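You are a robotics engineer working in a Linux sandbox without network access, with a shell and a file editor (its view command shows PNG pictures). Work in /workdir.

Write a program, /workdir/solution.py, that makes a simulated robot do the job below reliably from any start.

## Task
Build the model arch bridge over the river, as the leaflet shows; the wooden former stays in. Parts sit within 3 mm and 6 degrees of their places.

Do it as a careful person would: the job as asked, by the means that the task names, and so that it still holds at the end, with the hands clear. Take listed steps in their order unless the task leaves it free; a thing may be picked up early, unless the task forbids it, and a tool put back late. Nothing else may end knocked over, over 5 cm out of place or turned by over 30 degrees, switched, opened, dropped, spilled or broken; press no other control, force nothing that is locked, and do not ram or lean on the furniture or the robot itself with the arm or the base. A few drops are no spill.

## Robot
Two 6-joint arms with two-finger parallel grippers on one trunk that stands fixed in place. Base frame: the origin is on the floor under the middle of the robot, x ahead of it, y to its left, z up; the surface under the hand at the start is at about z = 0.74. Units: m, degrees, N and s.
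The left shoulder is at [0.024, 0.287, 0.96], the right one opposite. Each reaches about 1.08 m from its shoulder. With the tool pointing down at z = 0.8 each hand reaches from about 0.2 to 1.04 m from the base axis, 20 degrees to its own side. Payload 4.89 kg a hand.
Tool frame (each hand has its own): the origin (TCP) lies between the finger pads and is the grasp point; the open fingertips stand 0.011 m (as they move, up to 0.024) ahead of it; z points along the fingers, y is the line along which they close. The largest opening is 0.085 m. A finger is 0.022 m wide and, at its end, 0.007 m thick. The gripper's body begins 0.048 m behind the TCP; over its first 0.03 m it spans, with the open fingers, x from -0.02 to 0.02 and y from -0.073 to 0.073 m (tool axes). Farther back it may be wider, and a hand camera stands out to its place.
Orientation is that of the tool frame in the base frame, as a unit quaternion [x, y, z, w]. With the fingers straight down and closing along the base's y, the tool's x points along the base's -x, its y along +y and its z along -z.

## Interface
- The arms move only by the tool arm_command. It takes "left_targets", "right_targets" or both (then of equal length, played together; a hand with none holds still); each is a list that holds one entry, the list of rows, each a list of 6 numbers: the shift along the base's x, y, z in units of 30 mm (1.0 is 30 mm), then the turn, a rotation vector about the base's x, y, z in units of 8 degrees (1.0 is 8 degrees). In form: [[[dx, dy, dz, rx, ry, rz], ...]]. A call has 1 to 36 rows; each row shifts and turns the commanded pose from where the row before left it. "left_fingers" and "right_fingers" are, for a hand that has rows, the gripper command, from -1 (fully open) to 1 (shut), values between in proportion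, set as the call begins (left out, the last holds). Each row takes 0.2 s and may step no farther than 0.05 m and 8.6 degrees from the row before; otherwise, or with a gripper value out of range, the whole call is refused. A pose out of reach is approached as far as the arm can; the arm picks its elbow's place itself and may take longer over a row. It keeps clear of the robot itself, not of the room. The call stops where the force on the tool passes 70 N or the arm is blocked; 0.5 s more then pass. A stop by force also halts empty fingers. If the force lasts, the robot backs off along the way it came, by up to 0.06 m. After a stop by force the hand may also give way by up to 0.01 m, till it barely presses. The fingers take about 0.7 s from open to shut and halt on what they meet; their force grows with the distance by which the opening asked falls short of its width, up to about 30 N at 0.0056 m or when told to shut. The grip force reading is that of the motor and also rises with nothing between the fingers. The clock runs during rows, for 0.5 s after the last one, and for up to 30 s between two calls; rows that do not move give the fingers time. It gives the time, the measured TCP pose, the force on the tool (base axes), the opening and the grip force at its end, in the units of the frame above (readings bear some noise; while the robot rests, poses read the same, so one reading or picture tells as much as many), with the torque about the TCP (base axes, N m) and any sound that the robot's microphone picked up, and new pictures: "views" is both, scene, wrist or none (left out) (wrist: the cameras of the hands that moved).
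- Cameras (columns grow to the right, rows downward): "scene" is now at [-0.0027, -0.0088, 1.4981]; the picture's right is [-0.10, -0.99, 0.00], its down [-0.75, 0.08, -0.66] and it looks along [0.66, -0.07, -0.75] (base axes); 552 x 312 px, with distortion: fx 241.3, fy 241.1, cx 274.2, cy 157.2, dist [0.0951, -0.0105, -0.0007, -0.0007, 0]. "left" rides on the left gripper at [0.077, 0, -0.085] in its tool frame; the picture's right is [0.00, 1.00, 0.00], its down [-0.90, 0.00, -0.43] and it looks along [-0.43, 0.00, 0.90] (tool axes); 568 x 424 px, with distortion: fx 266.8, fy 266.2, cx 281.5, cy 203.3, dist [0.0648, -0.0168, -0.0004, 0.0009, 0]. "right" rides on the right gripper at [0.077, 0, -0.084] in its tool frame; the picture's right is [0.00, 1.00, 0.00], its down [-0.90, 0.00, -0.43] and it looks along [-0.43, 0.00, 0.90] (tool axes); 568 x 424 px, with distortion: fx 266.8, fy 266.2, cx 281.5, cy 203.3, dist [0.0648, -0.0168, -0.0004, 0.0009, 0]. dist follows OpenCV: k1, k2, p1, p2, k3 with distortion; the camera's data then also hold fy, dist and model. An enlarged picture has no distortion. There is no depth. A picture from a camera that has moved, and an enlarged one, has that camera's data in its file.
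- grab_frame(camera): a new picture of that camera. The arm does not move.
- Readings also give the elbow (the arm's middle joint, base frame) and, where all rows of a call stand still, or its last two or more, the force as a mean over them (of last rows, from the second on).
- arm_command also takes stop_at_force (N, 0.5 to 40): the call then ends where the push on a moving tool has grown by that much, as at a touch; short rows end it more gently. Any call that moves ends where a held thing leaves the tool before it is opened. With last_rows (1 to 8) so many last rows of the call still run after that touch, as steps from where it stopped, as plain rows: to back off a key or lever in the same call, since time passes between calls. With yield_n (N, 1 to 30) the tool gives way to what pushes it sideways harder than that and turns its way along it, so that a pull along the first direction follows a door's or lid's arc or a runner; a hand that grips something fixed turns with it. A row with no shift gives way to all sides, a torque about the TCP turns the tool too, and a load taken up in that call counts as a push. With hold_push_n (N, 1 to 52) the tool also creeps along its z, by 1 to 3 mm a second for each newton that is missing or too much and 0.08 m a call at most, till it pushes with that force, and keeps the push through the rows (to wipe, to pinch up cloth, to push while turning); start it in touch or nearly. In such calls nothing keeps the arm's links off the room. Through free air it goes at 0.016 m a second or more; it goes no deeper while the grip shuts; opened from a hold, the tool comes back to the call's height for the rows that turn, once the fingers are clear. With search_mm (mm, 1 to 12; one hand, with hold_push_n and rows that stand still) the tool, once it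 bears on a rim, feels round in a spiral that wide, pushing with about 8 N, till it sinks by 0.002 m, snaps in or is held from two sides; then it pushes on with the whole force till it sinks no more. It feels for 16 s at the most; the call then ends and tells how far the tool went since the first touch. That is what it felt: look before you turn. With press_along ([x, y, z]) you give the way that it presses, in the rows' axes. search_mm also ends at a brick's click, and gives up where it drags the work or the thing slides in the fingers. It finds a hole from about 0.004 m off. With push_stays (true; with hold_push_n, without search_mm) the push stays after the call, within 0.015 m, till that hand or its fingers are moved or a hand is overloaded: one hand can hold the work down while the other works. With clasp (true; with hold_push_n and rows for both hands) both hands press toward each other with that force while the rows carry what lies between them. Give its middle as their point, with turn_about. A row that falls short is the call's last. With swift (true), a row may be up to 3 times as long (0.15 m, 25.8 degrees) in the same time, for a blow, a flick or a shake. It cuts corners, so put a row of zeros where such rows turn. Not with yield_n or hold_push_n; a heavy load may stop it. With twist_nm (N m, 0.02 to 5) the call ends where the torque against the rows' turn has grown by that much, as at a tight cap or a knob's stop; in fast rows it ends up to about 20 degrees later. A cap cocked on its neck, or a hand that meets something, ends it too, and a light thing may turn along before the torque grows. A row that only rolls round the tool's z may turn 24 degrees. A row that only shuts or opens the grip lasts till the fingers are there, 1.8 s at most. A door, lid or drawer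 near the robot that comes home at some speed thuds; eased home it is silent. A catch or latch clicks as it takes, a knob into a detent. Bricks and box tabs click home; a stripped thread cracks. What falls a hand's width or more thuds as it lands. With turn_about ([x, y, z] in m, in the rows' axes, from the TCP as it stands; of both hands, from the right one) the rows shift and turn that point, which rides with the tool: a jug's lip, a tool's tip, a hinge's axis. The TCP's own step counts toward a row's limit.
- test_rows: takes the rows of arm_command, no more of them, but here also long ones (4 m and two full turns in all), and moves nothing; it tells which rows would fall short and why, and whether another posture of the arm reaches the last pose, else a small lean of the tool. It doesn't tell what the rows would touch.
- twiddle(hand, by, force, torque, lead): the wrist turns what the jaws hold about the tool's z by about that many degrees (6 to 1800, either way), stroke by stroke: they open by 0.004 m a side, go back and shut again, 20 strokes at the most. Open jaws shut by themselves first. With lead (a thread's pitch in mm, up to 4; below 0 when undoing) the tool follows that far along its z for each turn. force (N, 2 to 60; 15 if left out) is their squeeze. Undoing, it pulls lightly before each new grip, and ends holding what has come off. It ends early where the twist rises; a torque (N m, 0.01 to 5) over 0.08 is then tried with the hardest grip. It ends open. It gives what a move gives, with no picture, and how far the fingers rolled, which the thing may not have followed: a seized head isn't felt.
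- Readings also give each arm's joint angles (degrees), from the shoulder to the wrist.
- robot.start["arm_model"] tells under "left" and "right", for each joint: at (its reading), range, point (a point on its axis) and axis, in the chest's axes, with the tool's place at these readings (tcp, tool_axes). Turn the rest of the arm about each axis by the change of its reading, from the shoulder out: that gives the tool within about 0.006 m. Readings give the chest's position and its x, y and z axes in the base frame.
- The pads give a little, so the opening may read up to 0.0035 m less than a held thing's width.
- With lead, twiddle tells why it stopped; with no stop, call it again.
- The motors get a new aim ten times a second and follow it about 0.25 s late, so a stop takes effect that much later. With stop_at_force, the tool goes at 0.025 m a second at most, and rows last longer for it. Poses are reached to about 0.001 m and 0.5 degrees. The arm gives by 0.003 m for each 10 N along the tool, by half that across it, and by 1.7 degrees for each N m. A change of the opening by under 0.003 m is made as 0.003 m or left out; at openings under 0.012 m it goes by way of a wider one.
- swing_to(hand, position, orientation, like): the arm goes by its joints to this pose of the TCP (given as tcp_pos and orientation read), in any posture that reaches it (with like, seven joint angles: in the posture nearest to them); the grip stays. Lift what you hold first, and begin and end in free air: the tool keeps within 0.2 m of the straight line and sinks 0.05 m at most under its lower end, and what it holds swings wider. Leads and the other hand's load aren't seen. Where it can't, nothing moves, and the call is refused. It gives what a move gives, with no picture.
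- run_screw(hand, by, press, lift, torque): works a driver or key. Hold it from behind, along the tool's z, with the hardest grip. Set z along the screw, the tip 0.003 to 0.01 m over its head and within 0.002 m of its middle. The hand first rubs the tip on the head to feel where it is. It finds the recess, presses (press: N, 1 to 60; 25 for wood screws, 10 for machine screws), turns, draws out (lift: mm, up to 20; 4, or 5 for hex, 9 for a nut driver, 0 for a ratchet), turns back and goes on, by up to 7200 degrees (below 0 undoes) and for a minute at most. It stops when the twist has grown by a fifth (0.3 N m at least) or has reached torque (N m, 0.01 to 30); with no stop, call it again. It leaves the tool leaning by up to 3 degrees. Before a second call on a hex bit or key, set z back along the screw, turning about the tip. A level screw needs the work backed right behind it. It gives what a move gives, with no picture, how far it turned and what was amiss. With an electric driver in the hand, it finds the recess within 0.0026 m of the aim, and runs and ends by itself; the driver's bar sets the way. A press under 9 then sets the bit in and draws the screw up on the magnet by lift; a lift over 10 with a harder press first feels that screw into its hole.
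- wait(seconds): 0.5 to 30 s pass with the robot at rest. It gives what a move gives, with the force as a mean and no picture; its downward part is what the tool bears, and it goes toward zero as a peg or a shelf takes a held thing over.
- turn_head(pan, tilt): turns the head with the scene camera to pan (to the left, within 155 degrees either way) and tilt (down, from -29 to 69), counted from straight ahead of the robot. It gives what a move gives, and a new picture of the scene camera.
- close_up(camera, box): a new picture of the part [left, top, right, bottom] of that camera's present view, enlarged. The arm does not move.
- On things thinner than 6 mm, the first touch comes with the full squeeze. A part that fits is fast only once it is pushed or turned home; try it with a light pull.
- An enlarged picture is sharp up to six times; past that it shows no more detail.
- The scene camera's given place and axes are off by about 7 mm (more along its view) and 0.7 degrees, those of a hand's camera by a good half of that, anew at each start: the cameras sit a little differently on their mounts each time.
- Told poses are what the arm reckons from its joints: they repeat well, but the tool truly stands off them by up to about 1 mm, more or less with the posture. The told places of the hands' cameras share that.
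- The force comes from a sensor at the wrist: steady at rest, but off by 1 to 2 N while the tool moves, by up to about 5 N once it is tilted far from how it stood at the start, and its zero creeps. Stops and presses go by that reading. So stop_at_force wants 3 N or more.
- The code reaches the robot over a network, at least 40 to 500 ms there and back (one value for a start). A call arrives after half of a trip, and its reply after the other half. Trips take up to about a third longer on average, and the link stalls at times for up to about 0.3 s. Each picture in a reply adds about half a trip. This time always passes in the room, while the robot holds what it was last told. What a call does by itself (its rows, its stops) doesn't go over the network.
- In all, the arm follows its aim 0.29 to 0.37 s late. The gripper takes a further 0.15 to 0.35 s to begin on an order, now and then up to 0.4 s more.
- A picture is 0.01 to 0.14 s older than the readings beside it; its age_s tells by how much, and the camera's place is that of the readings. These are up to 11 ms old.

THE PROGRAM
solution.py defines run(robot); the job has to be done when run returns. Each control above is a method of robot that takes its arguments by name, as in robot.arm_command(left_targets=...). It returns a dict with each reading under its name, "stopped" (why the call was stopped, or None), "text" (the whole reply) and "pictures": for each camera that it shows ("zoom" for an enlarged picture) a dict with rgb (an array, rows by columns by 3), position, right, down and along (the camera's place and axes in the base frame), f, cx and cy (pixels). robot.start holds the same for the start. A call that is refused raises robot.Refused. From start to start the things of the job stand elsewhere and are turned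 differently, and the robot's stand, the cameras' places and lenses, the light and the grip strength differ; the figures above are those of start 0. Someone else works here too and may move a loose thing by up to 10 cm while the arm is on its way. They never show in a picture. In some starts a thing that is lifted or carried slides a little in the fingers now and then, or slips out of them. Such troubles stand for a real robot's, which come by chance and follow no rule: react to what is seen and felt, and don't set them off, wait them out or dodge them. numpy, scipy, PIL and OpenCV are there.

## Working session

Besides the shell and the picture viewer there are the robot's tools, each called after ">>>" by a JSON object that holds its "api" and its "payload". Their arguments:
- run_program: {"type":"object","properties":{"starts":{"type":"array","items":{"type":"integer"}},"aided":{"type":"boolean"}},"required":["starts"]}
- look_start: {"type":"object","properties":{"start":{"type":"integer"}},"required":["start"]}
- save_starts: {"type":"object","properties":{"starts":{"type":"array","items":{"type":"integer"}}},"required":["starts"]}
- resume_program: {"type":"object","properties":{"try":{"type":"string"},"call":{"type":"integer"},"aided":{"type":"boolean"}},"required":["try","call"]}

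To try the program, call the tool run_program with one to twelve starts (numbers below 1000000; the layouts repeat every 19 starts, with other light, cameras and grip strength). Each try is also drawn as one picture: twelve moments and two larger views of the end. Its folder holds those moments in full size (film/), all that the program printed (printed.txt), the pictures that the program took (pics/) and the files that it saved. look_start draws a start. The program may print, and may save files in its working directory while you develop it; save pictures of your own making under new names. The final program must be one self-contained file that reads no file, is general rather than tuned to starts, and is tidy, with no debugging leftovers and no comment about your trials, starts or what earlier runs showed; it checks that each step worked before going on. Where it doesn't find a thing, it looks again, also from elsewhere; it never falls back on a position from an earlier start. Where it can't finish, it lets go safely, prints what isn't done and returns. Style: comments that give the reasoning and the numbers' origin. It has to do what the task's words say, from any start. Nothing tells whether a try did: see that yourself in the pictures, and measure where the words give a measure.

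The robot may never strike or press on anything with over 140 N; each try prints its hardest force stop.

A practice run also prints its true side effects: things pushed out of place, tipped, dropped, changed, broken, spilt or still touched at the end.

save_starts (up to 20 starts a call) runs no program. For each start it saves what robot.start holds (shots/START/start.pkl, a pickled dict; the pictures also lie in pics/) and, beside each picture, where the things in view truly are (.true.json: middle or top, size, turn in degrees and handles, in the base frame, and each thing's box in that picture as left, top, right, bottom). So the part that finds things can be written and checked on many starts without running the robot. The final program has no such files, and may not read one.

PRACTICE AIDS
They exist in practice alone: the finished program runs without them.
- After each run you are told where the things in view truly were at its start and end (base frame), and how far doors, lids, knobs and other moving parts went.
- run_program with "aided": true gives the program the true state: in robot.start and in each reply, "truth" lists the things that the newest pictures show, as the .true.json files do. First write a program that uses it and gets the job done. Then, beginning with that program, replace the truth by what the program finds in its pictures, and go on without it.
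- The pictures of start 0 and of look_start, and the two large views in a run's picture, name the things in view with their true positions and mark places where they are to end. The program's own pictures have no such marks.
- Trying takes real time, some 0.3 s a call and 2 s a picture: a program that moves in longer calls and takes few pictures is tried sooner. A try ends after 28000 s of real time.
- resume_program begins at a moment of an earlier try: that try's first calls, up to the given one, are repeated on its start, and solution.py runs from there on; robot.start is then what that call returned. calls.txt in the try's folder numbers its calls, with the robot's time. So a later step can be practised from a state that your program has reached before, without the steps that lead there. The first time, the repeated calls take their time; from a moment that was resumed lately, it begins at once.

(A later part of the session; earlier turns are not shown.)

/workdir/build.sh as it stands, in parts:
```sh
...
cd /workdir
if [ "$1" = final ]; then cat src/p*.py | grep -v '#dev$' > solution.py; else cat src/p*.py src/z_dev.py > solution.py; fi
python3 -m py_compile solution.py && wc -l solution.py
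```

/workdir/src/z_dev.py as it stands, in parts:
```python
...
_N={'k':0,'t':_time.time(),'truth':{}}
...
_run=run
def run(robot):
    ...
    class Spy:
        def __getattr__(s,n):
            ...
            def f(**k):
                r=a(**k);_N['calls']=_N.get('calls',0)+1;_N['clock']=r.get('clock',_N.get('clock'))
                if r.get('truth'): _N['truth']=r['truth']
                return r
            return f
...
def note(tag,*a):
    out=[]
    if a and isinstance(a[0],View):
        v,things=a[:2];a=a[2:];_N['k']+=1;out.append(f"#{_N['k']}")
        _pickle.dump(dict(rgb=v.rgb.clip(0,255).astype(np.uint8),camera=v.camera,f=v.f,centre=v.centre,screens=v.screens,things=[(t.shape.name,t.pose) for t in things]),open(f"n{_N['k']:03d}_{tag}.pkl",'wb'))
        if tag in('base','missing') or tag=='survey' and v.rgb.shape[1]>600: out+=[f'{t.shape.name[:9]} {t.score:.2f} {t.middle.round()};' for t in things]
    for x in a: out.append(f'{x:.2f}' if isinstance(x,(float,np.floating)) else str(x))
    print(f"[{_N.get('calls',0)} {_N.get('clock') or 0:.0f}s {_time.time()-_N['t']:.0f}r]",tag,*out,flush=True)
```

View /workdir/runs/012_start0/film.png

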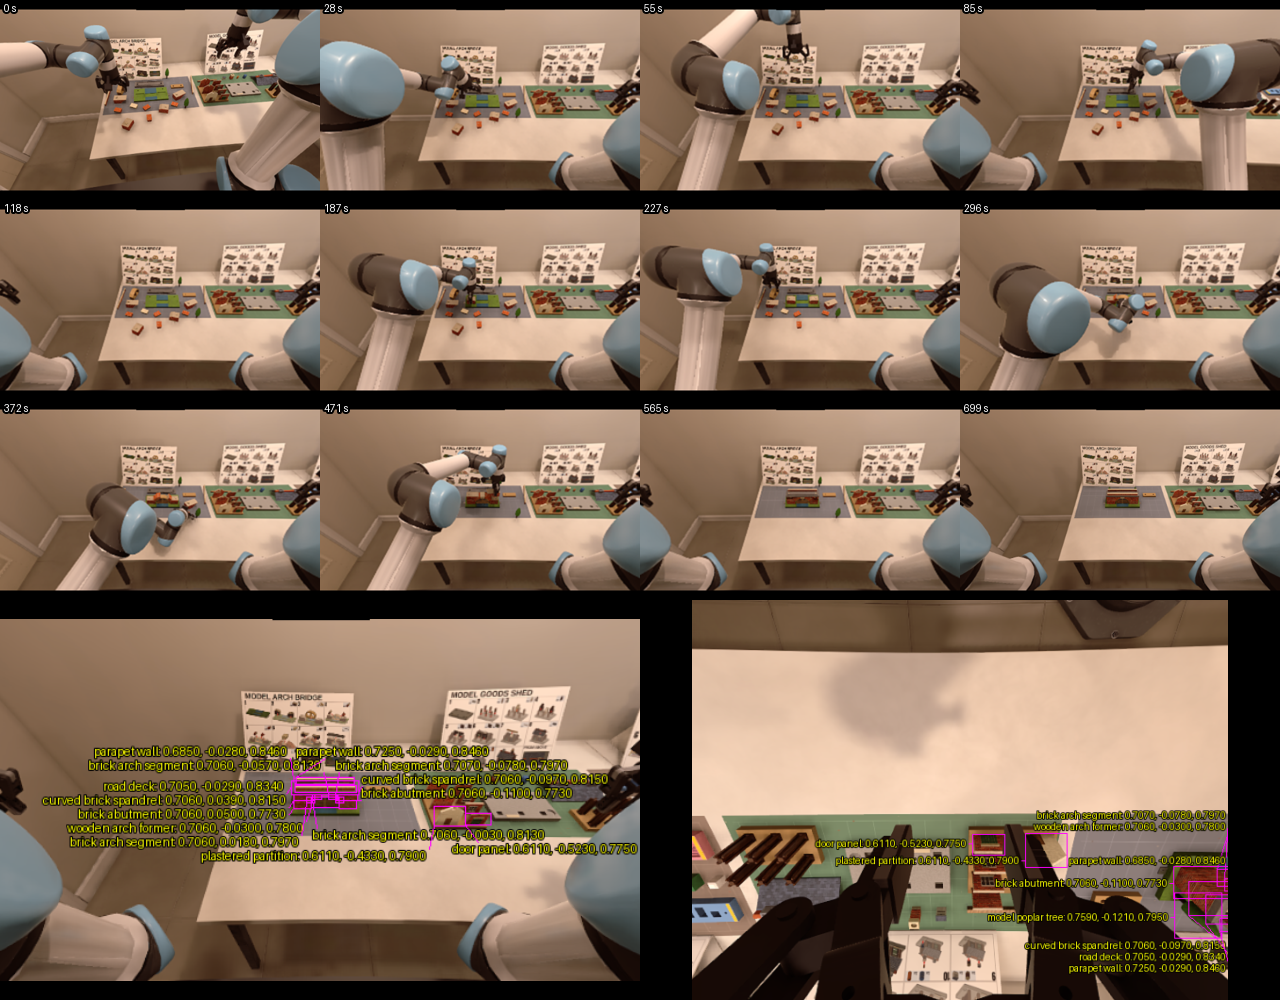

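```bash
cd /workdir && grep -v -e overhead -e calibrate -e survey runs/012_start0/printed.txt | cut -c1-190 | head -90
```

```text
[4 11s 9r] base #1 base 0.76 [726. -24. 747.];
[29 108s 64r] mounts [ 0.32 -0.55 -1.99  0.18 -0.2  -0.08  1.29  0.23  3.33  0.12 -0.46  0.48  1.41  1.05  0.39  0.08 -0.48 -0.1   0.14] 0.97
[39 130s 101r] move abutment left [ 565.44 -105.87  765.89] 1.50 [-0.  0. -1.] [ 0.  0. -1.] 57.60 57.60
[41 161s 116r] confirm #15 0.70 [ 0.15 -0.2   0.09]
[44 166s 119r] confirm #16 0.60 [-0.12  0.12 -0.07]
[45 168s 121r] shut 43.50 43.60 [-0.2 -0.5  0.5] [-0.17 -0.14 -0.54 -0.25 -0.05  0.02]
[48 176s 130r] over #17 [ 0.36  0.    0.18  0.07 -0.18 -0.1   0.16 -0.02  0.17 -0.01 -0.15 -0.29  0.37] 0.96 0.92
[50 183s 136r] seat [-0.58  0.25  0.05 -0.21 -0.07  0.15] [-0.18  0.15 -0.25 -0.05 -0.23  0.07] [-1.  -1.3  5.8]
[54 188s 140r] placed #19 0.97 [-0.38  0.22 -0.31] [ 0.4  -0.09  0.23]
[54 188s 140r] move abutment left [473.57 122.48 765.89] 0.00 [-0. -0. -1.] [ 0.  0. -1.] 57.60 57.60
[56 194s 145r] confirm #20 0.76 [-0.1   0.01 -0.54]
[59 199s 148r] confirm #21 0.73 [0.12 0.06 0.06]
[60 201s 150r] shut 43.20 43.60 [-0.3 -0.8  0.5] [-0.26 -0.29 -0.65 -0.22  0.06 -0.15]
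[63 208s 158r] over #22 [ 0.18  0.1   0.04 -0.18 -0.05 -0.09  0.24  0.4  -0.11 -0.02 -0.15 -0.4   0.25] 0.93 0.99
[65 215s 164r] seat [-0.83  0.24 -0.32 -0.25 -0.07 -0.09] [-0.03  0.14 -0.02 -0.   -0.15  0.08] [-0.9  1.6  5.8]
[69 220s 168r] placed #24 0.97 [-0.06 -0.05  0.09] [-0.03 -0.   -0.1 ]
[69 220s 168r] move former left [780.3  178.86 770.19] 0.00 [ 0.  0. -1.] [ 0.  0. -1.] 46 46
[71 227s 173r] confirm #25 0.90 [ 0.61  0.65 -0.01]
[74 232s 177r] confirm #26 0.85 [-0.2  -0.17 -0.04]
[75 234s 178r] shut 31.90 32 [ 0.7 -0.1  0.2] [-0.3  -0.41 -0.47 -0.    0.    0.07]
[78 239s 188r] over #27 [ 0.42 -0.03 -0.49 -0.04 -0.08  0.18  0.07 -0.28  0.32 -0.04 -0.39 -0.48  0.9 ] 0.89 0.94
[80 246s 196r] seat [-0.55 -0.45 -0.02  0.08 -0.04  0.06] [-0.15 -0.25  0.28  0.16 -0.13 -0.02] [-1.2  0.4  7.1]
[84 251s 202r] placed #29 1.00 [0.29 0.45 0.46] [-0.13 -0.1   0.14]
[84 251s 205r] move arch segment left [593.31 193.98 749.29] 7.39 [ 0.56 -0.18 -0.81] [-0.   -0.21 -0.98] 57.20 57.20
[86 261s 212r] confirm #30 0.79 [ 0.23 -0.05 -0.5 ]
[89 265s 215r] confirm #31 0.64 [ 1.54 -0.64 -1.07]
[90 267s 216r] shut 43.20 43.20 [ 2.2  0.6 -0.8] [-0.27 -0.05 -0.24  0.19 -0.02 -0.21]
[93 275s 226r] over #32 [ 1.93  0.55 -2.19  0.16  0.06  0.21 -0.24  0.16  0.17 -0.   -0.33 -0.55  0.59] 0.90 1.00
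[95 282s 232r] seat [ 0.03  0.76  0.17 -0.12 -0.09  0.27] [ 0.83 -0.24 -0.13 -0.2  -0.22 -0.21] [-1.3 -0.4  7.2]
[99 287s 236r] placed #34 1.00 [ 0.76 -0.84  1.2 ] [-0.54 -0.16 -0.02]
[99 287s 240r] move arch segment left [594.68   6.22 749.29] 7.62 [ 0.5   0.31 -0.81] [ 0.    0.21 -0.98] 57.20 57.20
[101 296s 245r] confirm #35 0.77 [0.21 0.67 0.15]
[104 300s 248r] confirm #36 0.70 [1.6  0.24 0.43]
[105 302s 250r] shut 43.20 43.20 [ 2.8 -1.3 -0.7] [ 0.17 -0.41  0.56  0.37 -0.27 -0.11]
[108 310s 258r] over #37 [ 1.54  0.19 -1.96 -0.18  0.5  -0.15  0.34 -0.42  0.54  0.07 -0.35 -0.54  0.93] 0.89 1.00
[110 318s 264r] seat [ 0.71 -0.15  0.29 -0.28 -0.12  0.18] [ 1.01  0.25 -0.21  0.45 -0.37  0.23] [-1.2  0.3  4.4]
[114 322s 268r] placed #39 1.00 [1.11 0.61 0.99] [ 0.5   0.18 -0.06]
[114 322s 270r] move arch segment left [511.79  -5.88 749.29] 2.28 [-0. -0. -1.] [-0.   -0.41 -0.91] 57.20 57.20
[117 333s 278r] confirm #40 0.69 [-0.88  0.55  0.07]
[120 337s 281r] confirm #41 0.56 [-0.3   0.14  0.15]
[121 339s 283r] shut 43.20 43.20 [ 0.3 -0.8  0.6] [ 0.81 -1.18  0.09 -0.08  0.08 -0.05]
[124 344s 290r] over #42 [-0.01  0.57 -0.58 -0.13  0.97 -0.01 -0.33  0.59 -0.28  0.01 -0.11 -0.47  0.64] 0.87 1.00
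[126 351s 297r] seat [ 0.54 -0.69 -0.06  0.09 -0.05  0.03] [ 0.64 -0.09  0.04 -0.15  0.03  0.01] [-0.2  0.3  5.4]
[130 356s 303r] placed #44 0.93 [ 1.19 -0.32  1.42] [-1.33 -0.13  0.03]
[130 356s 304r] move arch segment left [ 601.69 -184.31  749.29] 11.02 [ 0.66 -0.34 -0.67] [-0.   -0.41 -0.91] 57.20 57.20
[132 366s 311r] confirm #45 0.52 [ 2.57 -1.26 -0.42]
[135 370s 315r] confirm #46 0.59 [-4.52  3.74  8.05]
[136 372s 317r] shut 43.50 43.20 [ 3.   1.  -1.3] [-0.34 -0.27 -0.01 -0.01 -0.11 -0.07]
[139 379s 326r] over #47 [-2.32  0.04  1.41 -0.1  -0.11  0.03  0.37  0.51  0.76 -0.17 -0.23 -0.55  0.84] 0.86 0.96
[141 387s 333r] seat [ 0.17 -0.3  -0.21  0.25 -0.12 -0.19] [ 0.07 -0.6  -0.51 -0.01 -0.06 -0.28] [-0.1 -0.6  3.9]
[145 391s 338r] placed #49 1.00 [0.22 0.31 0.74] [ 0.26 -0.08  0.09]
[145 391s 338r] move keystone left [617.77  91.46 749.29] 0.48 [-0.1   0.04 -0.99] [ 0.    0.1  -0.99] 60.10 60.10
[147 397s 343r] confirm #50 0.86 [-0.06  0.25 -0.07]
[150 401s 347r] confirm #51 0.80 [ 0.31 -0.38 -0.04]
[151 404s 349r] shut 46.10 46.10 [ 0.5 -1.2  1.1] [-0.08 -0.21  0.25  0.06  0.32  0.06]
[154 408s 356r] over #52 [ 0.23  0.08 -0.02  0.    0.02  0.12  0.6  -0.43 -0.09 -0.24 -0.25 -0.58  0.89] 0.82 0.96
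[156 416s 364r] seat [-0.27  0.48 -0.07 -0.05  0.11 -0.08] [ 0.23  0.38 -0.07  0.03  0.03 -0.09] [-1.1  0.3  4.3]
[160 421s 371r] placed #54 0.96 [0.39 0.46 0.26] [-1.42 -0.01 -0.23]
[160 421s 371r] move spandrel left [680.81 180.77 763.14] 0.00 [-0.  0. -1.] [ 0.  0. -1.] 57.40 57.40
[162 429s 377r] confirm #55 0.87 [-0.04  0.61 -0.02]
[165 433s 381r] confirm #56 0.66 [-0.02  0.39  0.06]
[166 436s 383r] shut 43.20 43.40 [ 0.7 -0.8  0.2] [ 0.44  0.43  0.52 -0.17 -0.16 -0.  ]
[169 439s 389r] over #57 [ 0.42 -0.2  -0.64  0.17  0.34  0.24  0.59 -0.01  0.24 -0.01 -0.22 -0.52  0.75] 0.84 0.96
[171 447s 399r] seat [-0.01  0.48  0.5  -0.26 -0.09 -0.03] [ 0.49  0.58  0.2   0.15 -0.17 -0.03] [-0.6  0.9  5.1]
[175 451s 405r] placed #59 0.86 [0.12 0.58 0.51] [-0.47 -0.03  0.14]
[175 451s 406r] move spandrel left [ 678.25 -230.85  763.14] 0.04 [-0. -0. -1.] [ 0.  0. -1.] 57.40 57.40
[177 456s 409r] confirm #60 0.82 [-0.11  0.73  0.09]
[180 461s 413r] confirm #61 0.60 [ 0.3   0.1  -0.05]
[181 463s 415r] shut 43.20 43.40 [ 0.8 -0.9  0.1] [ 0.35  0.62  0.02 -0.   -0.    0.  ]
[185 473s 430r] over #62 [ 0.15 -0.08  0.08  0.19  0.19  0.31  0.3   0.25  0.2   0.   -0.05 -0.48  1.25] 0.86 0.92
[187 480s 440r] seat [-0.17  0.62  0.32  0.19  0.19  0.13] [ 0.03  0.22 -0.28  0.11 -0.06  0.13] [-0.8  0.3  4.6]
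[191 485s 445r] placed #64 0.85 [0.02 0.46 0.33] [0.13 0.09 0.28]
[191 485s 446r] move deck left [830.2  -26.64 746.24] 3.00 [-0.  0. -1.] [ 0.  0. -1.] 64 69
[193 494s 452r] confirm #65 0.81 [-0.21  0.8  -0.05]
[196 498s 455r] confirm #66 0.80 [-0.08  0.51  0.01]
[197 500s 457r] shut 54.80 55 [ 0.7 -0.5  0.2] [-0.11  0.27 -0.05  0.32 -0.01  0.31]
[200 508s 467r] over #67 [-0.02 -0.05 -0.23  0.02  0.05  0.2   0.24 -0.36 -0.03  0.06  0.07 -0.6   0.88] 0.90 0.96
[202 516s 476r] seat [ 0.09  0.36 -0.34 -0.11  0.01  0.02] [ 0.29  0.26  0.16 -0.03 -0.23  0.02] [-1.  1.  7.]
[206 521s 482r] placed #69 1.00 [0.28 1.11 0.22] [-0.02 -0.07  0.05]
[206 521s 487r] move parapet left [744.84 269.5  751.24] 3.23 [ 0.  0. -1.] [ 0.  0. -1.] 22.50 22.50
[208 531s 494r] confirm #70 0.94 [-0.16  1.01 -0.2 ]
[211 535s 497r] confirm #71 0.91 [0.04 0.09 0.  ]
[212 538s 499r] shut 8.40 8.50 [ 0.5 -0.8  0.4] [-0.17  0.49  0.15 -0.01 -0.11 -0.32]
[215 543s 507r] over #72 [ 0.04  0.07 -0.39  0.22 -0.13  0.14  0.41  1.02  0.35  0.07  0.71 -0.29  0.62] 0.97 0.93
[217 550s 516r] seat [-0.1   0.46  0.04 -0.1  -0.02 -0.17] [ 0.2   0.26  0.04 -0.1  -0.18 -0.25] [-1.1 -0.3  5.5]
[221 555s 522r] placed #74 1.00 [-0.15  0.34  0.65] [ 0.49 -0.08 -0.18]
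[221 555s 524r] move parapet right [ 788.8  -354.44  751.23] 6.23 [-0. -0. -1.] [ 0.  0. -1.] 22.50 22.50
[224 572s 536r] confirm #75 0.86 [ 0.28  0.6  -0.03]
[227 576s 539r] confirm #76 0.85 [-0.33  0.19  0.01]
[228 578s 541r] shut 8.40 8.50 [ 0.2 -0.2  0.7] [-0.15  0.5  -0.22 -0.14 -0.22 -0.36]
```

```bash
cd /workdir && cp solution.py v/sol_012.py && cat ov.py && python3 ov.py runs/012_start0 v/o.png 4 0.6 45 46 47 49 80 81 82 84 85 86 87 89
```

```text
# ov.py run out cols scale n...   overlays of noted views
from dv import *
import sys
SH={s.name:s for s in list(KIT)+[BASE,STAND,RACK,LEAFLET]}
def load(run,n):
    f=glob.glob(f'/workdir/runs/{run}*/n{int(n):03d}_*.pkl')[0];d=pickle.load(open(f,'rb'))
    return View(d['rgb'],d['camera'],d['f'],d['centre'],d['screens']),[Thing(SH[a],b) for a,b in d['things']],os.path.basename(f)[:-4]
if __name__=='__main__':
    ims=[];lab=[]
    for n in sys.argv[5:]:
        r,n=n.split(':') if ':' in n else (sys.argv[1],n)
        v,T,l=load(r,n);v.rgb=255*(v.rgb/255)**.8;ims.append(draw(v,T,1) if T else v.rgb.astype(np.uint8));lab.append(l)
    show(ims,sys.argv[2],int(sys.argv[3]),float(sys.argv[4]),lab)Traceback (most recent call last):
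  File "/workdir/ov.py", line 12, in <module>
    v,T,l=load(r,n);v.rgb=255*(v.rgb/255)**.8;ims.append(draw(v,T,1) if T else v.rgb.astype(np.uint8));lab.append(l)
          ~~~~^^^^^
  File "/workdir/ov.py", line 6, in load
    f=glob.glob(f'/workdir/runs/{run}*/n{int(n):03d}_*.pkl')[0];d=pickle.load(open(f,'rb'))
      ~~~~~~~~~~~~~~~~~~~~~~~~~~~~~~~~~~~~~~~~~~~~~~~~~~~~~~^^^
IndexError: list index out of range
```

>>> {"api": "run_program", "payload": {"starts": [1,2,3,5,6,8], "aided": true}}

```text
start 1: the program crashed; ended at 204 s after 60 calls; force stops 0; side effects: ab abutment1 is still touched; picture: runs/013_start1/film.png
truly, at the start (base frame, m): brick abutment middle [0.61, 0.156, 0.765], turned 146.0 degrees; curved brick spandrel middle [0.767, 0.154, 0.763], turned 5.0 degrees; brick abutment middle [0.441, -0.334, 0.765], turned 38.0 degrees; curved brick spandrel middle [0.673, -0.265, 0.763], turned 105.0 degrees; wooden arch former middle [0.74, 0.221, 0.77], turned 6.0 degrees; brick arch segment middle [0.448, -0.159, 0.749], turned 133.0 degrees; brick arch segment middle [0.542, -0.059, 0.749], turned 10.0 degrees; brick arch segment middle [0.529, 0.122, 0.749], turned 105.0 degrees; brick arch segment middle [0.479, -0.01, 0.749], turned 98.0 degrees; keystone middle [0.549, -0.177, 0.749], turned 37.0 degrees; road deck middle [0.784, -0.018, 0.746], turned -86.0 degrees; parapet wall middle [0.683, 0.267, 0.751], turned 3.0 degrees; parapet wall middle [0.778, -0.363, 0.751], turned 179.0 degrees; model poplar tree middle [0.592, -0.243, 0.791], turned 99.0 degrees; model poplar tree middle [0.797, -0.218, 0.791], turned -81.0 degrees; brick gable middle [0.63, -0.433, 0.79], turned -90.0 degrees
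truly, at the end (base frame, m): brick abutment middle [0.61, 0.156, 0.765], turned 146.0 degrees; curved brick spandrel middle [0.767, 0.154, 0.763], turned 5.0 degrees; brick abutment middle [0.655, -0.111, 0.778], turned -90.0 degrees; curved brick spandrel middle [0.673, -0.265, 0.763], turned 105.0 degrees; wooden arch former middle [0.74, 0.221, 0.77], turned 6.0 degrees; brick arch segment middle [0.448, -0.159, 0.749], turned 133.0 degrees; brick arch segment middle [0.542, -0.059, 0.749], turned 10.0 degrees; brick arch segment middle [0.529, 0.122, 0.749], turned 105.0 degrees; brick arch segment middle [0.479, -0.01, 0.749], turned 98.0 degrees; keystone middle [0.549, -0.177, 0.749], turned 37.0 degrees; road deck middle [0.784, -0.018, 0.746], turned -86.0 degrees; parapet wall middle [0.683, 0.267, 0.751], turned 3.0 degrees; parapet wall middle [0.778, -0.363, 0.751], turned 179.0 degrees; model poplar tree middle [0.592, -0.243, 0.791], turned 99.0 degrees; model poplar tree middle [0.797, -0.218, 0.791], turned -81.0 degrees; bridge leaflet middle [0.949, -0.03, 0.873], turned -90.0 degrees
w 15 (left hand): the force on the tool changed by as much as was asked; the commanded pose now lies on the row's line, as far along as the tool got [-0.6  0.2  1.4] [ 656.16 -111.2   800.03] 43.10
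[52 183s 160r] seat [ 0.85 -0.19 -0.09  0.06  0.19  0.07] [ 0.85 -0.39  9.41 -0.18  0.11  0.07] [-1.2  0.3  2.4]
[54 188s 165r] stopped left stopped in row 15 (left hand): the force on the tool changed by as much as was asked; the commanded pose now lies on the row's line, as far along as the tool got [-0.6 -0.2 -0.7] [ 655.56 -111.    799.23] 43.10
[54 188s 165r] seat [-0.75 -0.29  0.11 -0.02  0.11  0.07] [-1.25 -0.19  8.61 -0.1  -0.13 -0.18] [-0.8 -0.2  0.1]
[56 194s 172r] stopped left stopped in row 21 (left hand): the force on the tool changed by as much as was asked; the commanded pose now lies on the row's line, as far along as the tool got [ 0.4 -0.4  1.4] [ 655.26 -111.    795.53] 43.10
[56 194s 172r] seat [ 0.75 -0.39  0.21 -0.1  -0.13 -0.02] [ 1.45 -0.19  4.91  0.06  0.19 -0.01] [-0.2  0.6  2.9]
[58 199s 178r] stopped left stopped in row 16 (left hand): the force on the tool changed by as much as was asked; the commanded pose now lies on the row's line, as far along as the tool got [ 0.  -0.7 -0.1] [ 655.46 -109.2   800.03] 43.10
[58 199s 178r] seat [-0.05  0.61 -0.19  0.14  0.11 -0.01] [ 0.15  0.11  9.41  0.63  0.11 -0.18] [-0.1 -0.1  1.7]
[60 204s 183r] stopped left stopped in row 14 (left hand): the force on the tool changed by as much as was asked; the commanded pose now lies on the row's line, as far along as the tool got [0.6 0.8 1.2] [ 655.46 -111.    800.13] 43.10
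[60 204s 183r] seat [-1.05  0.41  0.21 -0.35 -0.38  0.47] [ 0.15  1.31  9.51 -0.51 -0.05  0.07] [0.8 1.  2.3]
the abutment doesn't go home
[60 204s 183r] end
Traceback (most recent call last):
  File "solution.py", line 1445, in run
    _run(Spy())
    ~~~~^^^^^^^
  File "solution.py", line 1425, in run
    builder.build()
    ~~~~~~~~~~~~~^^
  File "solution.py", line 1413, in build
    taken = self.step(shape, seats)
  File "solution.py", line 1398, in step
    self.place(hand, best, guides)
    ~~~~~~~~~~^^^^^^^^^^^^^^^^^^^^
  File "solution.py", line 1369, in place
    raise Trouble(f"the {shape.name} doesn't go home")
<run_path>.Trouble: the abutment doesn't go home

start 2: the program crashed; ended at 110 s after 29 calls; force stops 0; side effects: none; picture: runs/013_start2/film.png
truly, at the start (base frame, m): brick abutment middle [0.528, 0.152, 0.765], turned -94.0 degrees; curved brick spandrel middle [0.737, 0.322, 0.763], turned 107.0 degrees; brick abutment middle [0.635, -0.05, 0.765], turned 92.0 degrees; curved brick spandrel middle [0.711, -0.091, 0.763], turned -84.0 degrees; wooden arch former middle [0.84, 0.353, 0.77], turned -179.0 degrees; brick arch segment middle [0.552, 0.387, 0.749], turned 31.0 degrees; brick arch segment middle [0.63, 0.293, 0.749], turned -175.0 degrees; brick arch segment middle [0.607, 0.068, 0.749], turned 101.0 degrees; brick arch segment middle [0.557, -0.022, 0.749], turned -153.0 degrees; keystone middle [0.505, 0.277, 0.749], turned 94.0 degrees; road deck middle [0.843, 0.178, 0.746], turned 98.0 degrees; parapet wall middle [0.812, 0.409, 0.751], turned -10.0 degrees; parapet wall middle [0.767, -0.186, 0.751], turned -4.0 degrees; model poplar tree middle [0.497, -0.088, 0.791], turned -9.0 degrees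; model poplar tree middle [0.585, 0.162, 0.791], turned 10.0 degrees; plastered partition middle [0.611, -0.283, 0.79], turned -90.0 degrees
truly, at the end (base frame, m): brick abutment middle [0.528, 0.152, 0.765], turned -94.0 degrees; curved brick spandrel middle [0.737, 0.322, 0.763], turned 107.0 degrees; brick abutment middle [0.635, -0.05, 0.765], turned 92.0 degrees; curved brick spandrel middle [0.711, -0.091, 0.763], turned -84.0 degrees; wooden arch former middle [0.84, 0.353, 0.77], turned -179.0 degrees; brick arch segment middle [0.552, 0.387, 0.749], turned 31.0 degrees; brick arch segment middle [0.63, 0.293, 0.749], turned -175.0 degrees; brick arch segment middle [0.607, 0.068, 0.749], turned 101.0 degrees; brick arch segment middle [0.557, -0.022, 0.749], turned -153.0 degrees; keystone middle [0.505, 0.277, 0.749], turned 94.0 degrees; road deck middle [0.843, 0.178, 0.746], turned 98.0 degrees; parapet wall middle [0.812, 0.409, 0.751], turned -10.0 degrees; parapet wall middle [0.767, -0.186, 0.751], turned -4.0 degrees; model poplar tree middle [0.497, -0.088, 0.791], turned -9.0 degrees; model poplar tree middle [0.585, 0.162, 0.791], turned 10.0 degrees; bridge leaflet middle [1.002, 0.129, 0.873], turned -90.0 degrees
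[4 11s 14r] base #1 base 0.82 [697. 121. 747.];
[6 21s 21r] calibrate #2
[8 28s 26r] calibrate #3
[10 35s 30r] calibrate #4
[13 48s 38r] calibrate #5
[16 58s 45r] calibrate #6
[19 73s 55r] calibrate #7
[21 79s 60r] calibrate #8
[23 87s 66r] calibrate #9
[26 99s 74r] calibrate #10
[29 110s 81r] calibrate #11
[29 110s 81r] end
Traceback (most recent call last):
  File "solution.py", line 1445, in run
    _run(Spy())
    ~~~~^^^^^^^
  File "solution.py", line 1425, in run
    builder.build()
    ~~~~~~~~~~~~~^^
  File "solution.py", line 1403, in build
    self.calibrate()
    ~~~~~~~~~~~~~~^^
  File "solution.py", line 1205, in calibrate
    raise Trouble(f"the {hand.name} hand doesn't see the base from enough sides")
<run_path>.Trouble: the right hand doesn't see the base from enough sides

start 3: the program ran to its end; ended at 707 s after 277 calls; force stops 0; side effects: none; picture: runs/013_start3/film.png
truly, at the start (base frame, m): brick abutment middle [0.495, 0.154, 0.765], turned -21.0 degrees; curved brick spandrel middle [0.653, 0.236, 0.763], turned 15.0 degrees; brick abutment middle [0.542, -0.09, 0.765], turned 42.0 degrees; curved brick spandrel middle [0.67, -0.191, 0.763], turned -72.0 degrees; wooden arch former middle [0.822, 0.306, 0.77], turned -91.0 degrees; brick arch segment middle [0.597, 0.128, 0.749], turned 107.0 degrees; brick arch segment middle [0.521, 0.039, 0.749], turned 153.0 degrees; brick arch segment middle [0.825, 0.209, 0.749], turned -60.0 degrees; brick arch segment middle [0.572, -0.19, 0.749], turned 52.0 degrees; keystone middle [0.622, -0.033, 0.749], turned -44.0 degrees; road deck middle [0.844, -0.003, 0.746], turned -83.0 degrees; parapet wall middle [0.582, 0.314, 0.751], turned 7.0 degrees; parapet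 wall middle [0.49, -0.264, 0.751], turned 11.0 degrees; model poplar tree middle [0.854, -0.218, 0.791], turned 134.0 degrees; model poplar tree middle [0.852, -0.297, 0.791], turned 47.0 degrees; brick gable middle [0.68, -0.383, 0.79], turned -90.0 degrees
truly, at the end (base frame, m): brick abutment middle [0.706, 0.1, 0.773], turned 90.0 degrees; curved brick spandrel middle [0.706, -0.048, 0.815], turned -90.0 degrees; brick abutment middle [0.706, -0.06, 0.773], turned -90.0 degrees; curved brick spandrel middle [0.706, 0.088, 0.815], turned 90.0 degrees; wooden arch former middle [0.706, 0.019, 0.78], turned -90.0 degrees; brick arch segment middle [0.707, -0.007, 0.813], turned 90.0 degrees; brick arch segment middle [0.707, 0.046, 0.813], turned -90.0 degrees; brick arch segment middle [0.707, 0.068, 0.797], turned 90.0 degrees; brick arch segment middle [0.706, -0.029, 0.797], turned -90.0 degrees; keystone middle [0.706, 0.019, 0.819], turned 90.0 degrees; road deck middle [0.707, 0.02, 0.834], turned -90.0 degrees; parapet wall middle [0.687, 0.019, 0.846], turned -90.0 degrees; parapet wall middle [0.727, 0.02, 0.846], turned 90.0 degrees; model poplar tree middle [0.759, -0.072, 0.795], turned 91.0 degrees; model poplar tree middle [0.759, 0.112, 0.795], turned 148.0 degrees; door panel middle [0.611, -0.473, 0.775], turned -90.0 degrees
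7s 524r] move parapet left [ 491.   -264.48  751.14] 3.39 [ 0. -0. -1.] [ 0. -0. -1.] 22.50 22.50
[217 563s 532r] confirm #73 0.92 [-0.56  0.84 -0.12]
[220 567s 535r] confirm #74 0.82 [ 0.82  0.15 -0.02]
[221 569s 536r] shut 8.50 8.50 [0. 0. 0.] [-0.26 -0.07  0.23 -0.01  0.11 -0.14]
[224 575s 542r] over #75 [ 0.75  0.64 -0.91  0.35 -0.07 -0.08  0.24 -0.06 -0.42  0.04  0.05  0.25 -0.27] 0.88 0.94
[224 575s 542r] overhead #76
[226 582s 552r] seat [ 0.12 -0.47 -0.07  0.1   0.05 -0.25] [ 0.12 -0.47  1.13  0.1   0.05  0.23] [-1.4  0.7  8.3]
[230 588s 559r] placed #77 1.00 [ 0.59 -0.57  0.77] [0.34 0.14 0.26]
[230 588s 561r] move parapet left [581.99 314.48 751.14] 3.39 [-0.  0. -1.] [ 0. -0. -1.] 22.50 22.50
[232 596s 567r] confirm #78 0.95 [ 0.63  0.42 -0.05]
[235 600s 571r] confirm #79 0.92 [ 0.49 -0.07 -0.01]
[236 603s 573r] shut 8.50 8.50 [0.2 0.2 1. ] [-0.34 -0.2   0.23  0.24 -0.1  -0.16]
[239 609s 582r] over #80 [ 1.53  0.65 -0.12 -0.17 -0.46 -0.1   2.14 -0.39  0.09  0.45 -0.1   0.46 -0.13] 0.90 0.95
[239 609s 582r] overhead #81
[241 617s 591r] seat [ 0.31  0.1  -0.36 -0.   -0.17 -0.07] [ 0.01 -0.3   0.24 -0.33 -0.34 -0.15] [-1.4  1.3  5.9]
[245 622s 597r] placed #82 1.00 [-0.67 -0.84  0.52] [ 0.5  -0.28 -0.2 ]
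[245 622s 599r] move tree right [ 853.06 -296.84  791.29] 1.50 [ 0. -0. -1.] [ 0. -0. -1.] 44.50 44.50
[248 638s 609r] confirm #83 0.62 [-1.81  0.86  6.56]
[251 644s 614r] confirm #84 0.49 [-0.12 -0.4   2.05]
[252 647s 616r] shut 29.20 30.50 [0.4 0.1 1. ] [ 0.17  0.29  0.23 -0.07  0.09 -0.15]
[255 653s 626r] over #85 [-0.3   0.55  0.64  0.45  1.18  0.01  0.29 -1.19  0.32  0.06 -0.24  0.33  0.47] 0.74 0.88
[255 653s 626r] overhead #86
[257 661s 634r] seat [ 0.09 -0.3  -0.55  0.11 -0.07 -0.09] [-0.11 -0.   -0.85  0.11 -0.18 -0.09] [-0.3 -0.2  3.6]
[261 666s 639r] placed #87 0.93 [-0.59  0.14  0.07] [0.32 1.   0.06]
[261 666s 639r] move tree right [ 854.9  -217.73  791.29] 0.00 [ 0. -0. -1.] [ 0. -0. -1.] 44.50 44.50
[263 673s 645r] confirm #88 0.67 [-0.14  0.21  3.43]
[266 679s 649r] confirm #89 0.55 [-0.7  -0.28  4.14]
[267 682s 651r] shut 29.60 30.50 [ 0.7 -0.1  0.9] [-0.24 -0.18  0.43  0.28 -0.38 -0.45]
[270 687s 658r] over #90 [-0.68  0.8   0.39  0.61 -1.66  0.    1.23  0.01  0.47 -0.02 -0.19  0.33  0.31] 0.74 0.92
[270 687s 658r] overhead #91
[272 695s 665r] seat [ 0.26 -0.34  0.34 -0.15 -0.28 -0.  ] [ 0.46 -0.14 -0.66 -0.15 -0.17 -0.  ] [ 2.  -0.4  4.3]
[276 699s 670r] placed #92 0.91 [-0.22  0.22 -0.73] [-0.09 -2.05  0.32]
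[277 706s 674r] end

start 5: the program crashed; ended at 376 s after 130 calls; force stops 0; side effects: none; picture: runs/013_start5/film.png
truly, at the start (base frame, m): brick abutment middle [0.719, 0.262, 0.765], turned 16.0 degrees; curved brick spandrel middle [0.819, 0.219, 0.763], turned 87.0 degrees; brick abutment middle [0.616, -0.204, 0.765], turned -155.0 degrees; curved brick spandrel middle [0.806, -0.203, 0.763], turned 70.0 degrees; wooden arch former middle [0.889, 0.212, 0.77], turned -86.0 degrees; brick arch segment middle [0.958, 0.235, 0.749], turned -26.0 degrees; brick arch segment middle [0.689, -0.113, 0.749], turned 152.0 degrees; brick arch segment middle [0.575, 0.203, 0.749], turned 87.0 degrees; brick arch segment middle [0.734, -0.032, 0.749], turned -10.0 degrees; keystone middle [0.663, 0.097, 0.749], turned 93.0 degrees; road deck middle [0.937, 0.026, 0.746], turned -94.0 degrees; parapet wall middle [0.904, 0.307, 0.751], turned 6.0 degrees; parapet wall middle [0.98, -0.252, 0.751], turned 17.0 degrees; model poplar tree middle [0.735, 0.094, 0.791], turned 157.0 degrees; model poplar tree middle [0.615, 0.038, 0.791], turned 67.0 degrees; plastered partition middle [0.711, -0.383, 0.79], turned -90.0 degrees
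truly, at the end (base frame, m): brick abutment middle [0.806, 0.1, 0.773], turned 90.0 degrees; curved brick spandrel middle [0.819, 0.219, 0.763], turned 87.0 degrees; brick abutment middle [0.806, -0.06, 0.773], turned -90.0 degrees; curved brick spandrel middle [0.806, -0.203, 0.763], turned 70.0 degrees; wooden arch former middle [0.806, 0.02, 0.78], turned 90.0 degrees; brick arch segment middle [0.886, 0.269, 0.749], turned -10.0 degrees; brick arch segment middle [0.807, 0.068, 0.797], turned -90.0 degrees; brick arch segment middle [0.806, -0.028, 0.797], turned -90.0 degrees; brick arch segment middle [0.734, -0.032, 0.749], turned -10.0 degrees; keystone middle [0.663, 0.097, 0.749], turned 93.0 degrees; road deck middle [0.937, 0.026, 0.746], turned -94.0 degrees; parapet wall middle [0.904, 0.307, 0.751], turned 6.0 degrees; parapet wall middle [0.98, -0.252, 0.751], turned 17.0 degrees; model poplar tree middle [0.735, 0.094, 0.791], turned 157.0 degrees; model poplar tree middle [0.615, 0.038, 0.791], turned 67.0 degrees; bridge leaflet middle [1.099, 0.02, 0.873], turned -90.0 degrees
 0.04] [-0.5  0.9  6.1]
[101 296s 262r] placed #34 1.00 [ 1.87 -0.52  1.49] [-0.42 -0.32  0.27]
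[101 296s 264r] move arch segment right [575.22 203.3  749.37] 9.50 [ 0.02  0.41 -0.91] [-0.    0.41 -0.91] 57.20 57.20
[106 317s 278r] confirm #35 0.84 [-0.46  1.   -0.27]
[109 321s 281r] confirm #36 0.66 [-0.77 -0.13  0.17]
[110 323s 283r] shut 43.20 43.20 [-0.1 -0.4 -0.5] [-0.32 -0.72 -0.19  0.1  -0.04 -0.08]
[114 332s 294r] over #37 [-0.1  -0.07  0.17 -0.25  1.41 -0.35 -0.03 -0.64 -0.06  0.13 -0.3  -0.43  0.44] 0.83 0.98
[114 332s 294r] overhead #38
[116 339s 300r] seat [ 0.96  0.39 -0.29  0.02  0.06  0.28] [ 0.96  0.79 -0.39  0.18 -0.1   0.24] [-0.5 -0.3  3.9]
[120 344s 305r] placed #39 1.00 [0.99 0.93 1.04] [ 0.64 -0.06  0.01]
[120 344s 307r] move arch segment left [958.29 236.1  749.37] 4.59 [ 0.19 -0.09 -0.98] [-0.    0.21 -0.98] 57.20 57.20
[125 367s 322r] confirm #40 0.62 [-0.48 -0.76  0.98]
[128 371s 325r] confirm #41 0.60 [-0.08 -0.59 -0.26]
[129 373s 327r] shut 43.20 43.20 [ 0.8 -0.7 -0.5] [-0.42  0.39 -0.03 -0.18  0.02  0.01]
[130 376s 329r] stopped left stopped in row 9 (left hand): the held thing left the tool; the commanded pose is now the measured one [ 0.3 -0.3 -0.4] [919.57 180.01 872.64] 21.60
stopped in row 9 (left hand): the held thing left the tool; the commanded pose is now the measured one
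[130 376s 329r] end
Traceback (most recent call last):
  File "solution.py", line 1445, in run
    _run(Spy())
    ~~~~^^^^^^^
  File "solution.py", line 1425, in run
    builder.build()
    ~~~~~~~~~~~~~^^
  File "solution.py", line 1413, in build
    taken = self.step(shape, seats)
  File "solution.py", line 1398, in step
    self.place(hand, best, guides)
    ~~~~~~~~~~^^^^^^^^^^^^^^^^^^^^
  File "solution.py", line 1363, in place
    self.travel(hand, shift(z=HOVER) @ goal @ inv(hand.held.pose), rise=(25, 3))
    ~~~~~~~~~~~^^^^^^^^^^^^^^^^^^^^^^^^^^^^^^^^^^^^^^^^^^^^^^^^^^^^^^^^^^^^^^^^^
  File "solution.py", line 1153, in travel
    hand.move(*way, **options)
    ~~~~~~~~~^^^^^^^^^^^^^^^^^
  File "solution.py", line 1096, in move
    raise Trouble(stopped or f"the {self.name} arm fell short by {miss.round(1)}")
<run_path>.Trouble: stopped in row 9 (left hand): the held thing left the tool; the commanded pose is now the measured one

start 6: the program crashed; ended at 60 s after 16 calls; force stops 0; side effects: none; picture: runs/013_start6/film.png
truly, at the start (base frame, m): brick abutment middle [0.668, 0.263, 0.765], turned -73.0 degrees; curved brick spandrel middle [0.758, 0.288, 0.763], turned 116.0 degrees; brick abutment middle [0.504, -0.107, 0.765], turned 95.0 degrees; curved brick spandrel middle [0.679, -0.15, 0.763], turned 121.0 degrees; wooden arch former middle [0.855, 0.276, 0.77], turned -127.0 degrees; brick arch segment middle [0.847, 0.039, 0.749], turned -176.0 degrees; brick arch segment middle [0.601, -0.139, 0.749], turned 157.0 degrees; brick arch segment middle [0.663, 0.185, 0.749], turned 131.0 degrees; brick arch segment middle [0.639, 0.027, 0.749], turned 34.0 degrees; keystone middle [0.661, 0.119, 0.749], turned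 85.0 degrees; road deck middle [0.545, 0.09, 0.746], turned 78.0 degrees; parapet wall middle [0.741, 0.372, 0.751], turned -8.0 degrees; parapet wall middle [0.773, -0.243, 0.751], turned 168.0 degrees; model poplar tree middle [0.874, 0.165, 0.791], turned -96.0 degrees; model poplar tree middle [0.823, -0.072, 0.791], turned -2.0 degrees; plastered partition middle [0.661, -0.333, 0.79], turned -90.0 degrees
truly, at the end (base frame, m): brick abutment middle [0.668, 0.263, 0.765], turned -73.0 degrees; curved brick spandrel middle [0.758, 0.288, 0.763], turned 116.0 degrees; brick abutment middle [0.504, -0.107, 0.765], turned 95.0 degrees; curved brick spandrel middle [0.679, -0.15, 0.763], turned 121.0 degrees; wooden arch former middle [0.855, 0.276, 0.77], turned -127.0 degrees; brick arch segment middle [0.847, 0.039, 0.749], turned -176.0 degrees; brick arch segment middle [0.601, -0.139, 0.749], turned 157.0 degrees; brick arch segment middle [0.663, 0.185, 0.749], turned 131.0 degrees; brick arch segment middle [0.639, 0.027, 0.749], turned 34.0 degrees; keystone middle [0.661, 0.119, 0.749], turned 85.0 degrees; road deck middle [0.545, 0.09, 0.746], turned 78.0 degrees; parapet wall middle [0.741, 0.372, 0.751], turned -8.0 degrees; parapet wall middle [0.773, -0.243, 0.751], turned 168.0 degrees; model poplar tree middle [0.874, 0.165, 0.791], turned -96.0 degrees; model poplar tree middle [0.823, -0.072, 0.791], turned -2.0 degrees; bridge leaflet middle [1.016, 0.059, 0.873], turned -88.0 degrees
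[4 12s 12r] base #1 base 0.92 [763.  63. 747.];
[6 22s 18r] calibrate #2
[8 29s 22r] calibrate #3
[10 36s 27r] calibrate #4
[13 49s 36r] calibrate #5
[16 60s 43r] calibrate #6
[16 60s 43r] end
Traceback (most recent call last):
  File "solution.py", line 1445, in run
    _run(Spy())
    ~~~~^^^^^^^
  File "solution.py", line 1425, in run
    builder.build()
    ~~~~~~~~~~~~~^^
  File "solution.py", line 1403, in build
    self.calibrate()
    ~~~~~~~~~~~~~~^^
  File "solution.py", line 1205, in calibrate
    raise Trouble(f"the {hand.name} hand doesn't see the base from enough sides")
<run_path>.Trouble: the left hand doesn't see the base from enough sides

start 8: the program crashed; ended at 59 s after 16 calls; force stops 0; side effects: none; picture: runs/013_start8/film.png
truly, at the start (base frame, m): brick abutment middle [0.548, 0.2, 0.765], turned -100.0 degrees; curved brick spandrel middle [0.7, 0.337, 0.763], turned 8.0 degrees; brick abutment middle [0.604, 0.039, 0.765], turned 115.0 degrees; curved brick spandrel middle [0.762, -0.101, 0.763], turned -93.0 degrees; wooden arch former middle [0.869, 0.275, 0.77], turned 94.0 degrees; brick arch segment middle [0.651, 0.253, 0.749], turned -94.0 degrees; brick arch segment middle [0.667, -0.038, 0.749], turned -169.0 degrees; brick arch segment middle [0.571, 0.345, 0.749], turned 74.0 degrees; brick arch segment middle [0.611, 0.165, 0.749], turned -166.0 degrees; keystone middle [0.676, 0.187, 0.749], turned 46.0 degrees; road deck middle [0.882, 0.089, 0.746], turned -94.0 degrees; parapet wall middle [0.754, 0.415, 0.751], turned -168.0 degrees; parapet wall middle [0.626, -0.149, 0.751], turned 42.0 degrees; model poplar tree middle [0.815, -0.012, 0.791], turned -79.0 degrees; model poplar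 tree middle [0.523, 0.041, 0.791], turned 40.0 degrees; plastered partition middle [0.661, -0.283, 0.79], turned -90.0 degrees
truly, at the end (base frame, m): brick abutment middle [0.548, 0.2, 0.765], turned -100.0 degrees; curved brick spandrel middle [0.7, 0.337, 0.763], turned 8.0 degrees; brick abutment middle [0.604, 0.039, 0.765], turned 115.0 degrees; curved brick spandrel middle [0.762, -0.101, 0.763], turned -93.0 degrees; wooden arch former middle [0.869, 0.275, 0.77], turned 94.0 degrees; brick arch segment middle [0.651, 0.253, 0.749], turned -94.0 degrees; brick arch segment middle [0.667, -0.038, 0.749], turned -169.0 degrees; brick arch segment middle [0.571, 0.345, 0.749], turned 74.0 degrees; brick arch segment middle [0.611, 0.165, 0.749], turned -166.0 degrees; keystone middle [0.676, 0.187, 0.749], turned 46.0 degrees; road deck middle [0.882, 0.089, 0.746], turned -94.0 degrees; parapet wall middle [0.754, 0.415, 0.751], turned -168.0 degrees; parapet wall middle [0.626, -0.149, 0.751], turned 42.0 degrees; model poplar tree middle [0.815, -0.012, 0.791], turned -79.0 degrees; model poplar tree middle [0.523, 0.041, 0.791], turned 40.0 degrees; bridge leaflet middle [1.039, 0.077, 0.873], turned -89.0 degrees
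[4 11s 14r] base #1 base 0.90 [769. 129. 747.];
[6 21s 21r] calibrate #2
[8 28s 26r] calibrate #3
[10 36s 31r] calibrate #4
[13 48s 38r] calibrate #5
[16 59s 45r] calibrate #6
[16 59s 45r] end
Traceback (most recent call last):
  File "solution.py", line 1445, in run
    _run(Spy())
    ~~~~^^^^^^^
  File "solution.py", line 1425, in run
    builder.build()
    ~~~~~~~~~~~~~^^
  File "solution.py", line 1403, in build
    self.calibrate()
    ~~~~~~~~~~~~~~^^
  File "solution.py", line 1205, in calibrate
    raise Trouble(f"the {hand.name} hand doesn't see the base from enough sides")
<run_path>.Trouble: the left hand doesn't see the base from enough sides
```

```bash
cd /workdir && python3 - <<'E'
p='src/z_dev.py';s=open(p).read()
s=s.replace("""    _run(Spy())
""","""    try: _run(Spy())
    except Exception:
        import traceback;note('CRASH',traceback.format_exc());print('CRASH',traceback.format_exc()[-300:])
""")
s=s.replace("tag,*out,flush=True)","tag,*out,flush=True,file=open('log.txt','a'))")
s=s.replace("""                if r.get('truth'): _N['truth']=r['truth']
""","""                if r.get('truth'): _N['truth']=r['truth'];_pickle.dump((_N['calls'],_N['k'],r['truth']),open('truth.pkl','ab'))
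""")
open(p,'w').write(s)
E
grep -v -e overhead -e calibrate  runs/013_start1/printed.txt | cut -c1-220 | head -14; python3 ov.py 013_start2 v/o.png 5 0.45 2 3 4 5 6 7 8 9 10 11 013_start6:2 013_start6:3 013_start6:4 013_start6:5 013_start6:6 013_start8:2 013_start8:3 013_start8:4 013_start8:5 013_start8:6
```

```text
[4 11s 14r] base #1 base 0.91 [650. -28. 747.];
[29 108s 81r] mounts [ 2.5  -1.57  1.77 -0.46 -0.22 -0.01  1.52 -2.77 -6.22  0.4   0.23  0.16 -1.01 -1.72 -0.17  0.01  0.16 -0.2   0.63] 0.98
[39 130s 122r] survey #12
[39 130s 122r] survey #13
[39 130s 122r] survey #14 base 0.91 [667. -30. 747.]; leaflet 0.69 [931. -31. 871.]; tree stan 0.77 [ 732. -237.  747.]; rack 0.57 [ 631. -477.  788.]; parapet 0.83 [682. 266. 751.]; deck 0.76 [784. -19. 746.]; parapet 0
[39 130s 122r] move abutment left [ 440.82 -334.02  765.33] 1.50 [ 0. -0. -1.] [ 0.  0. -1.] 57.60 57.60
[42 162s 140r] confirm #15 0.77 [ 0.08  0.25 -0.02]
[45 166s 143r] confirm #16 0.58 [ 0.3   0.18 -0.  ]
[46 169s 144r] shut 43.10 43.60 [0.  0.2 0.5] [ 0.76  0.27  0.71 -0.04  0.11  0.03]
[50 178s 154r] over #17 [ 0.5  -0.04  1.65  0.03 -0.8  -0.15 -0.04  0.12  0.15  0.04 -0.16 -0.14  0.31] 0.83 0.43
[52 183s 160r] stopped left stopped in row 15 (left hand): the force on the tool changed by as much as was asked; the commanded pose now lies on the row's line, as far along as the tool got [-0.6  0.2  1.4] [ 656.16 -111
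[52 183s 160r] seat [ 0.85 -0.19 -0.09  0.06  0.19  0.07] [ 0.85 -0.39  9.41 -0.18  0.11  0.07] [-1.2  0.3  2.4]
[54 188s 165r] stopped left stopped in row 15 (left hand): the force on the tool changed by as much as was asked; the commanded pose now lies on the row's line, as far along as the tool got [-0.6 -0.2 -0.7] [ 655.56 -111
[54 188s 165r] seat [-0.75 -0.29  0.11 -0.02  0.11  0.07] [-1.25 -0.19  8.61 -0.1  -0.13 -0.18] [-0.8 -0.2  0.1]
```

View /workdir/v/o.png

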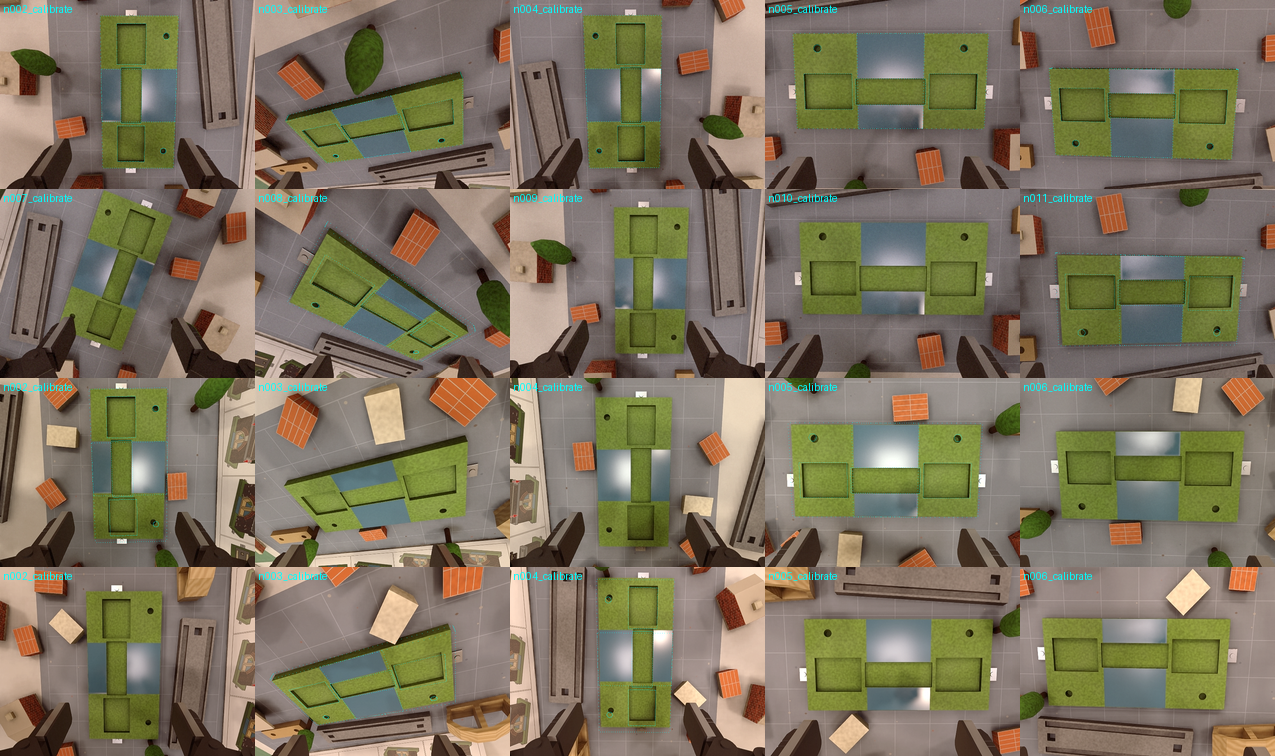

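```bash
cd /workdir && python3 ov.py 013_start1 v/o.png 2 1.1 16 17 18 012_start0:46
```

```text
(no output)
```

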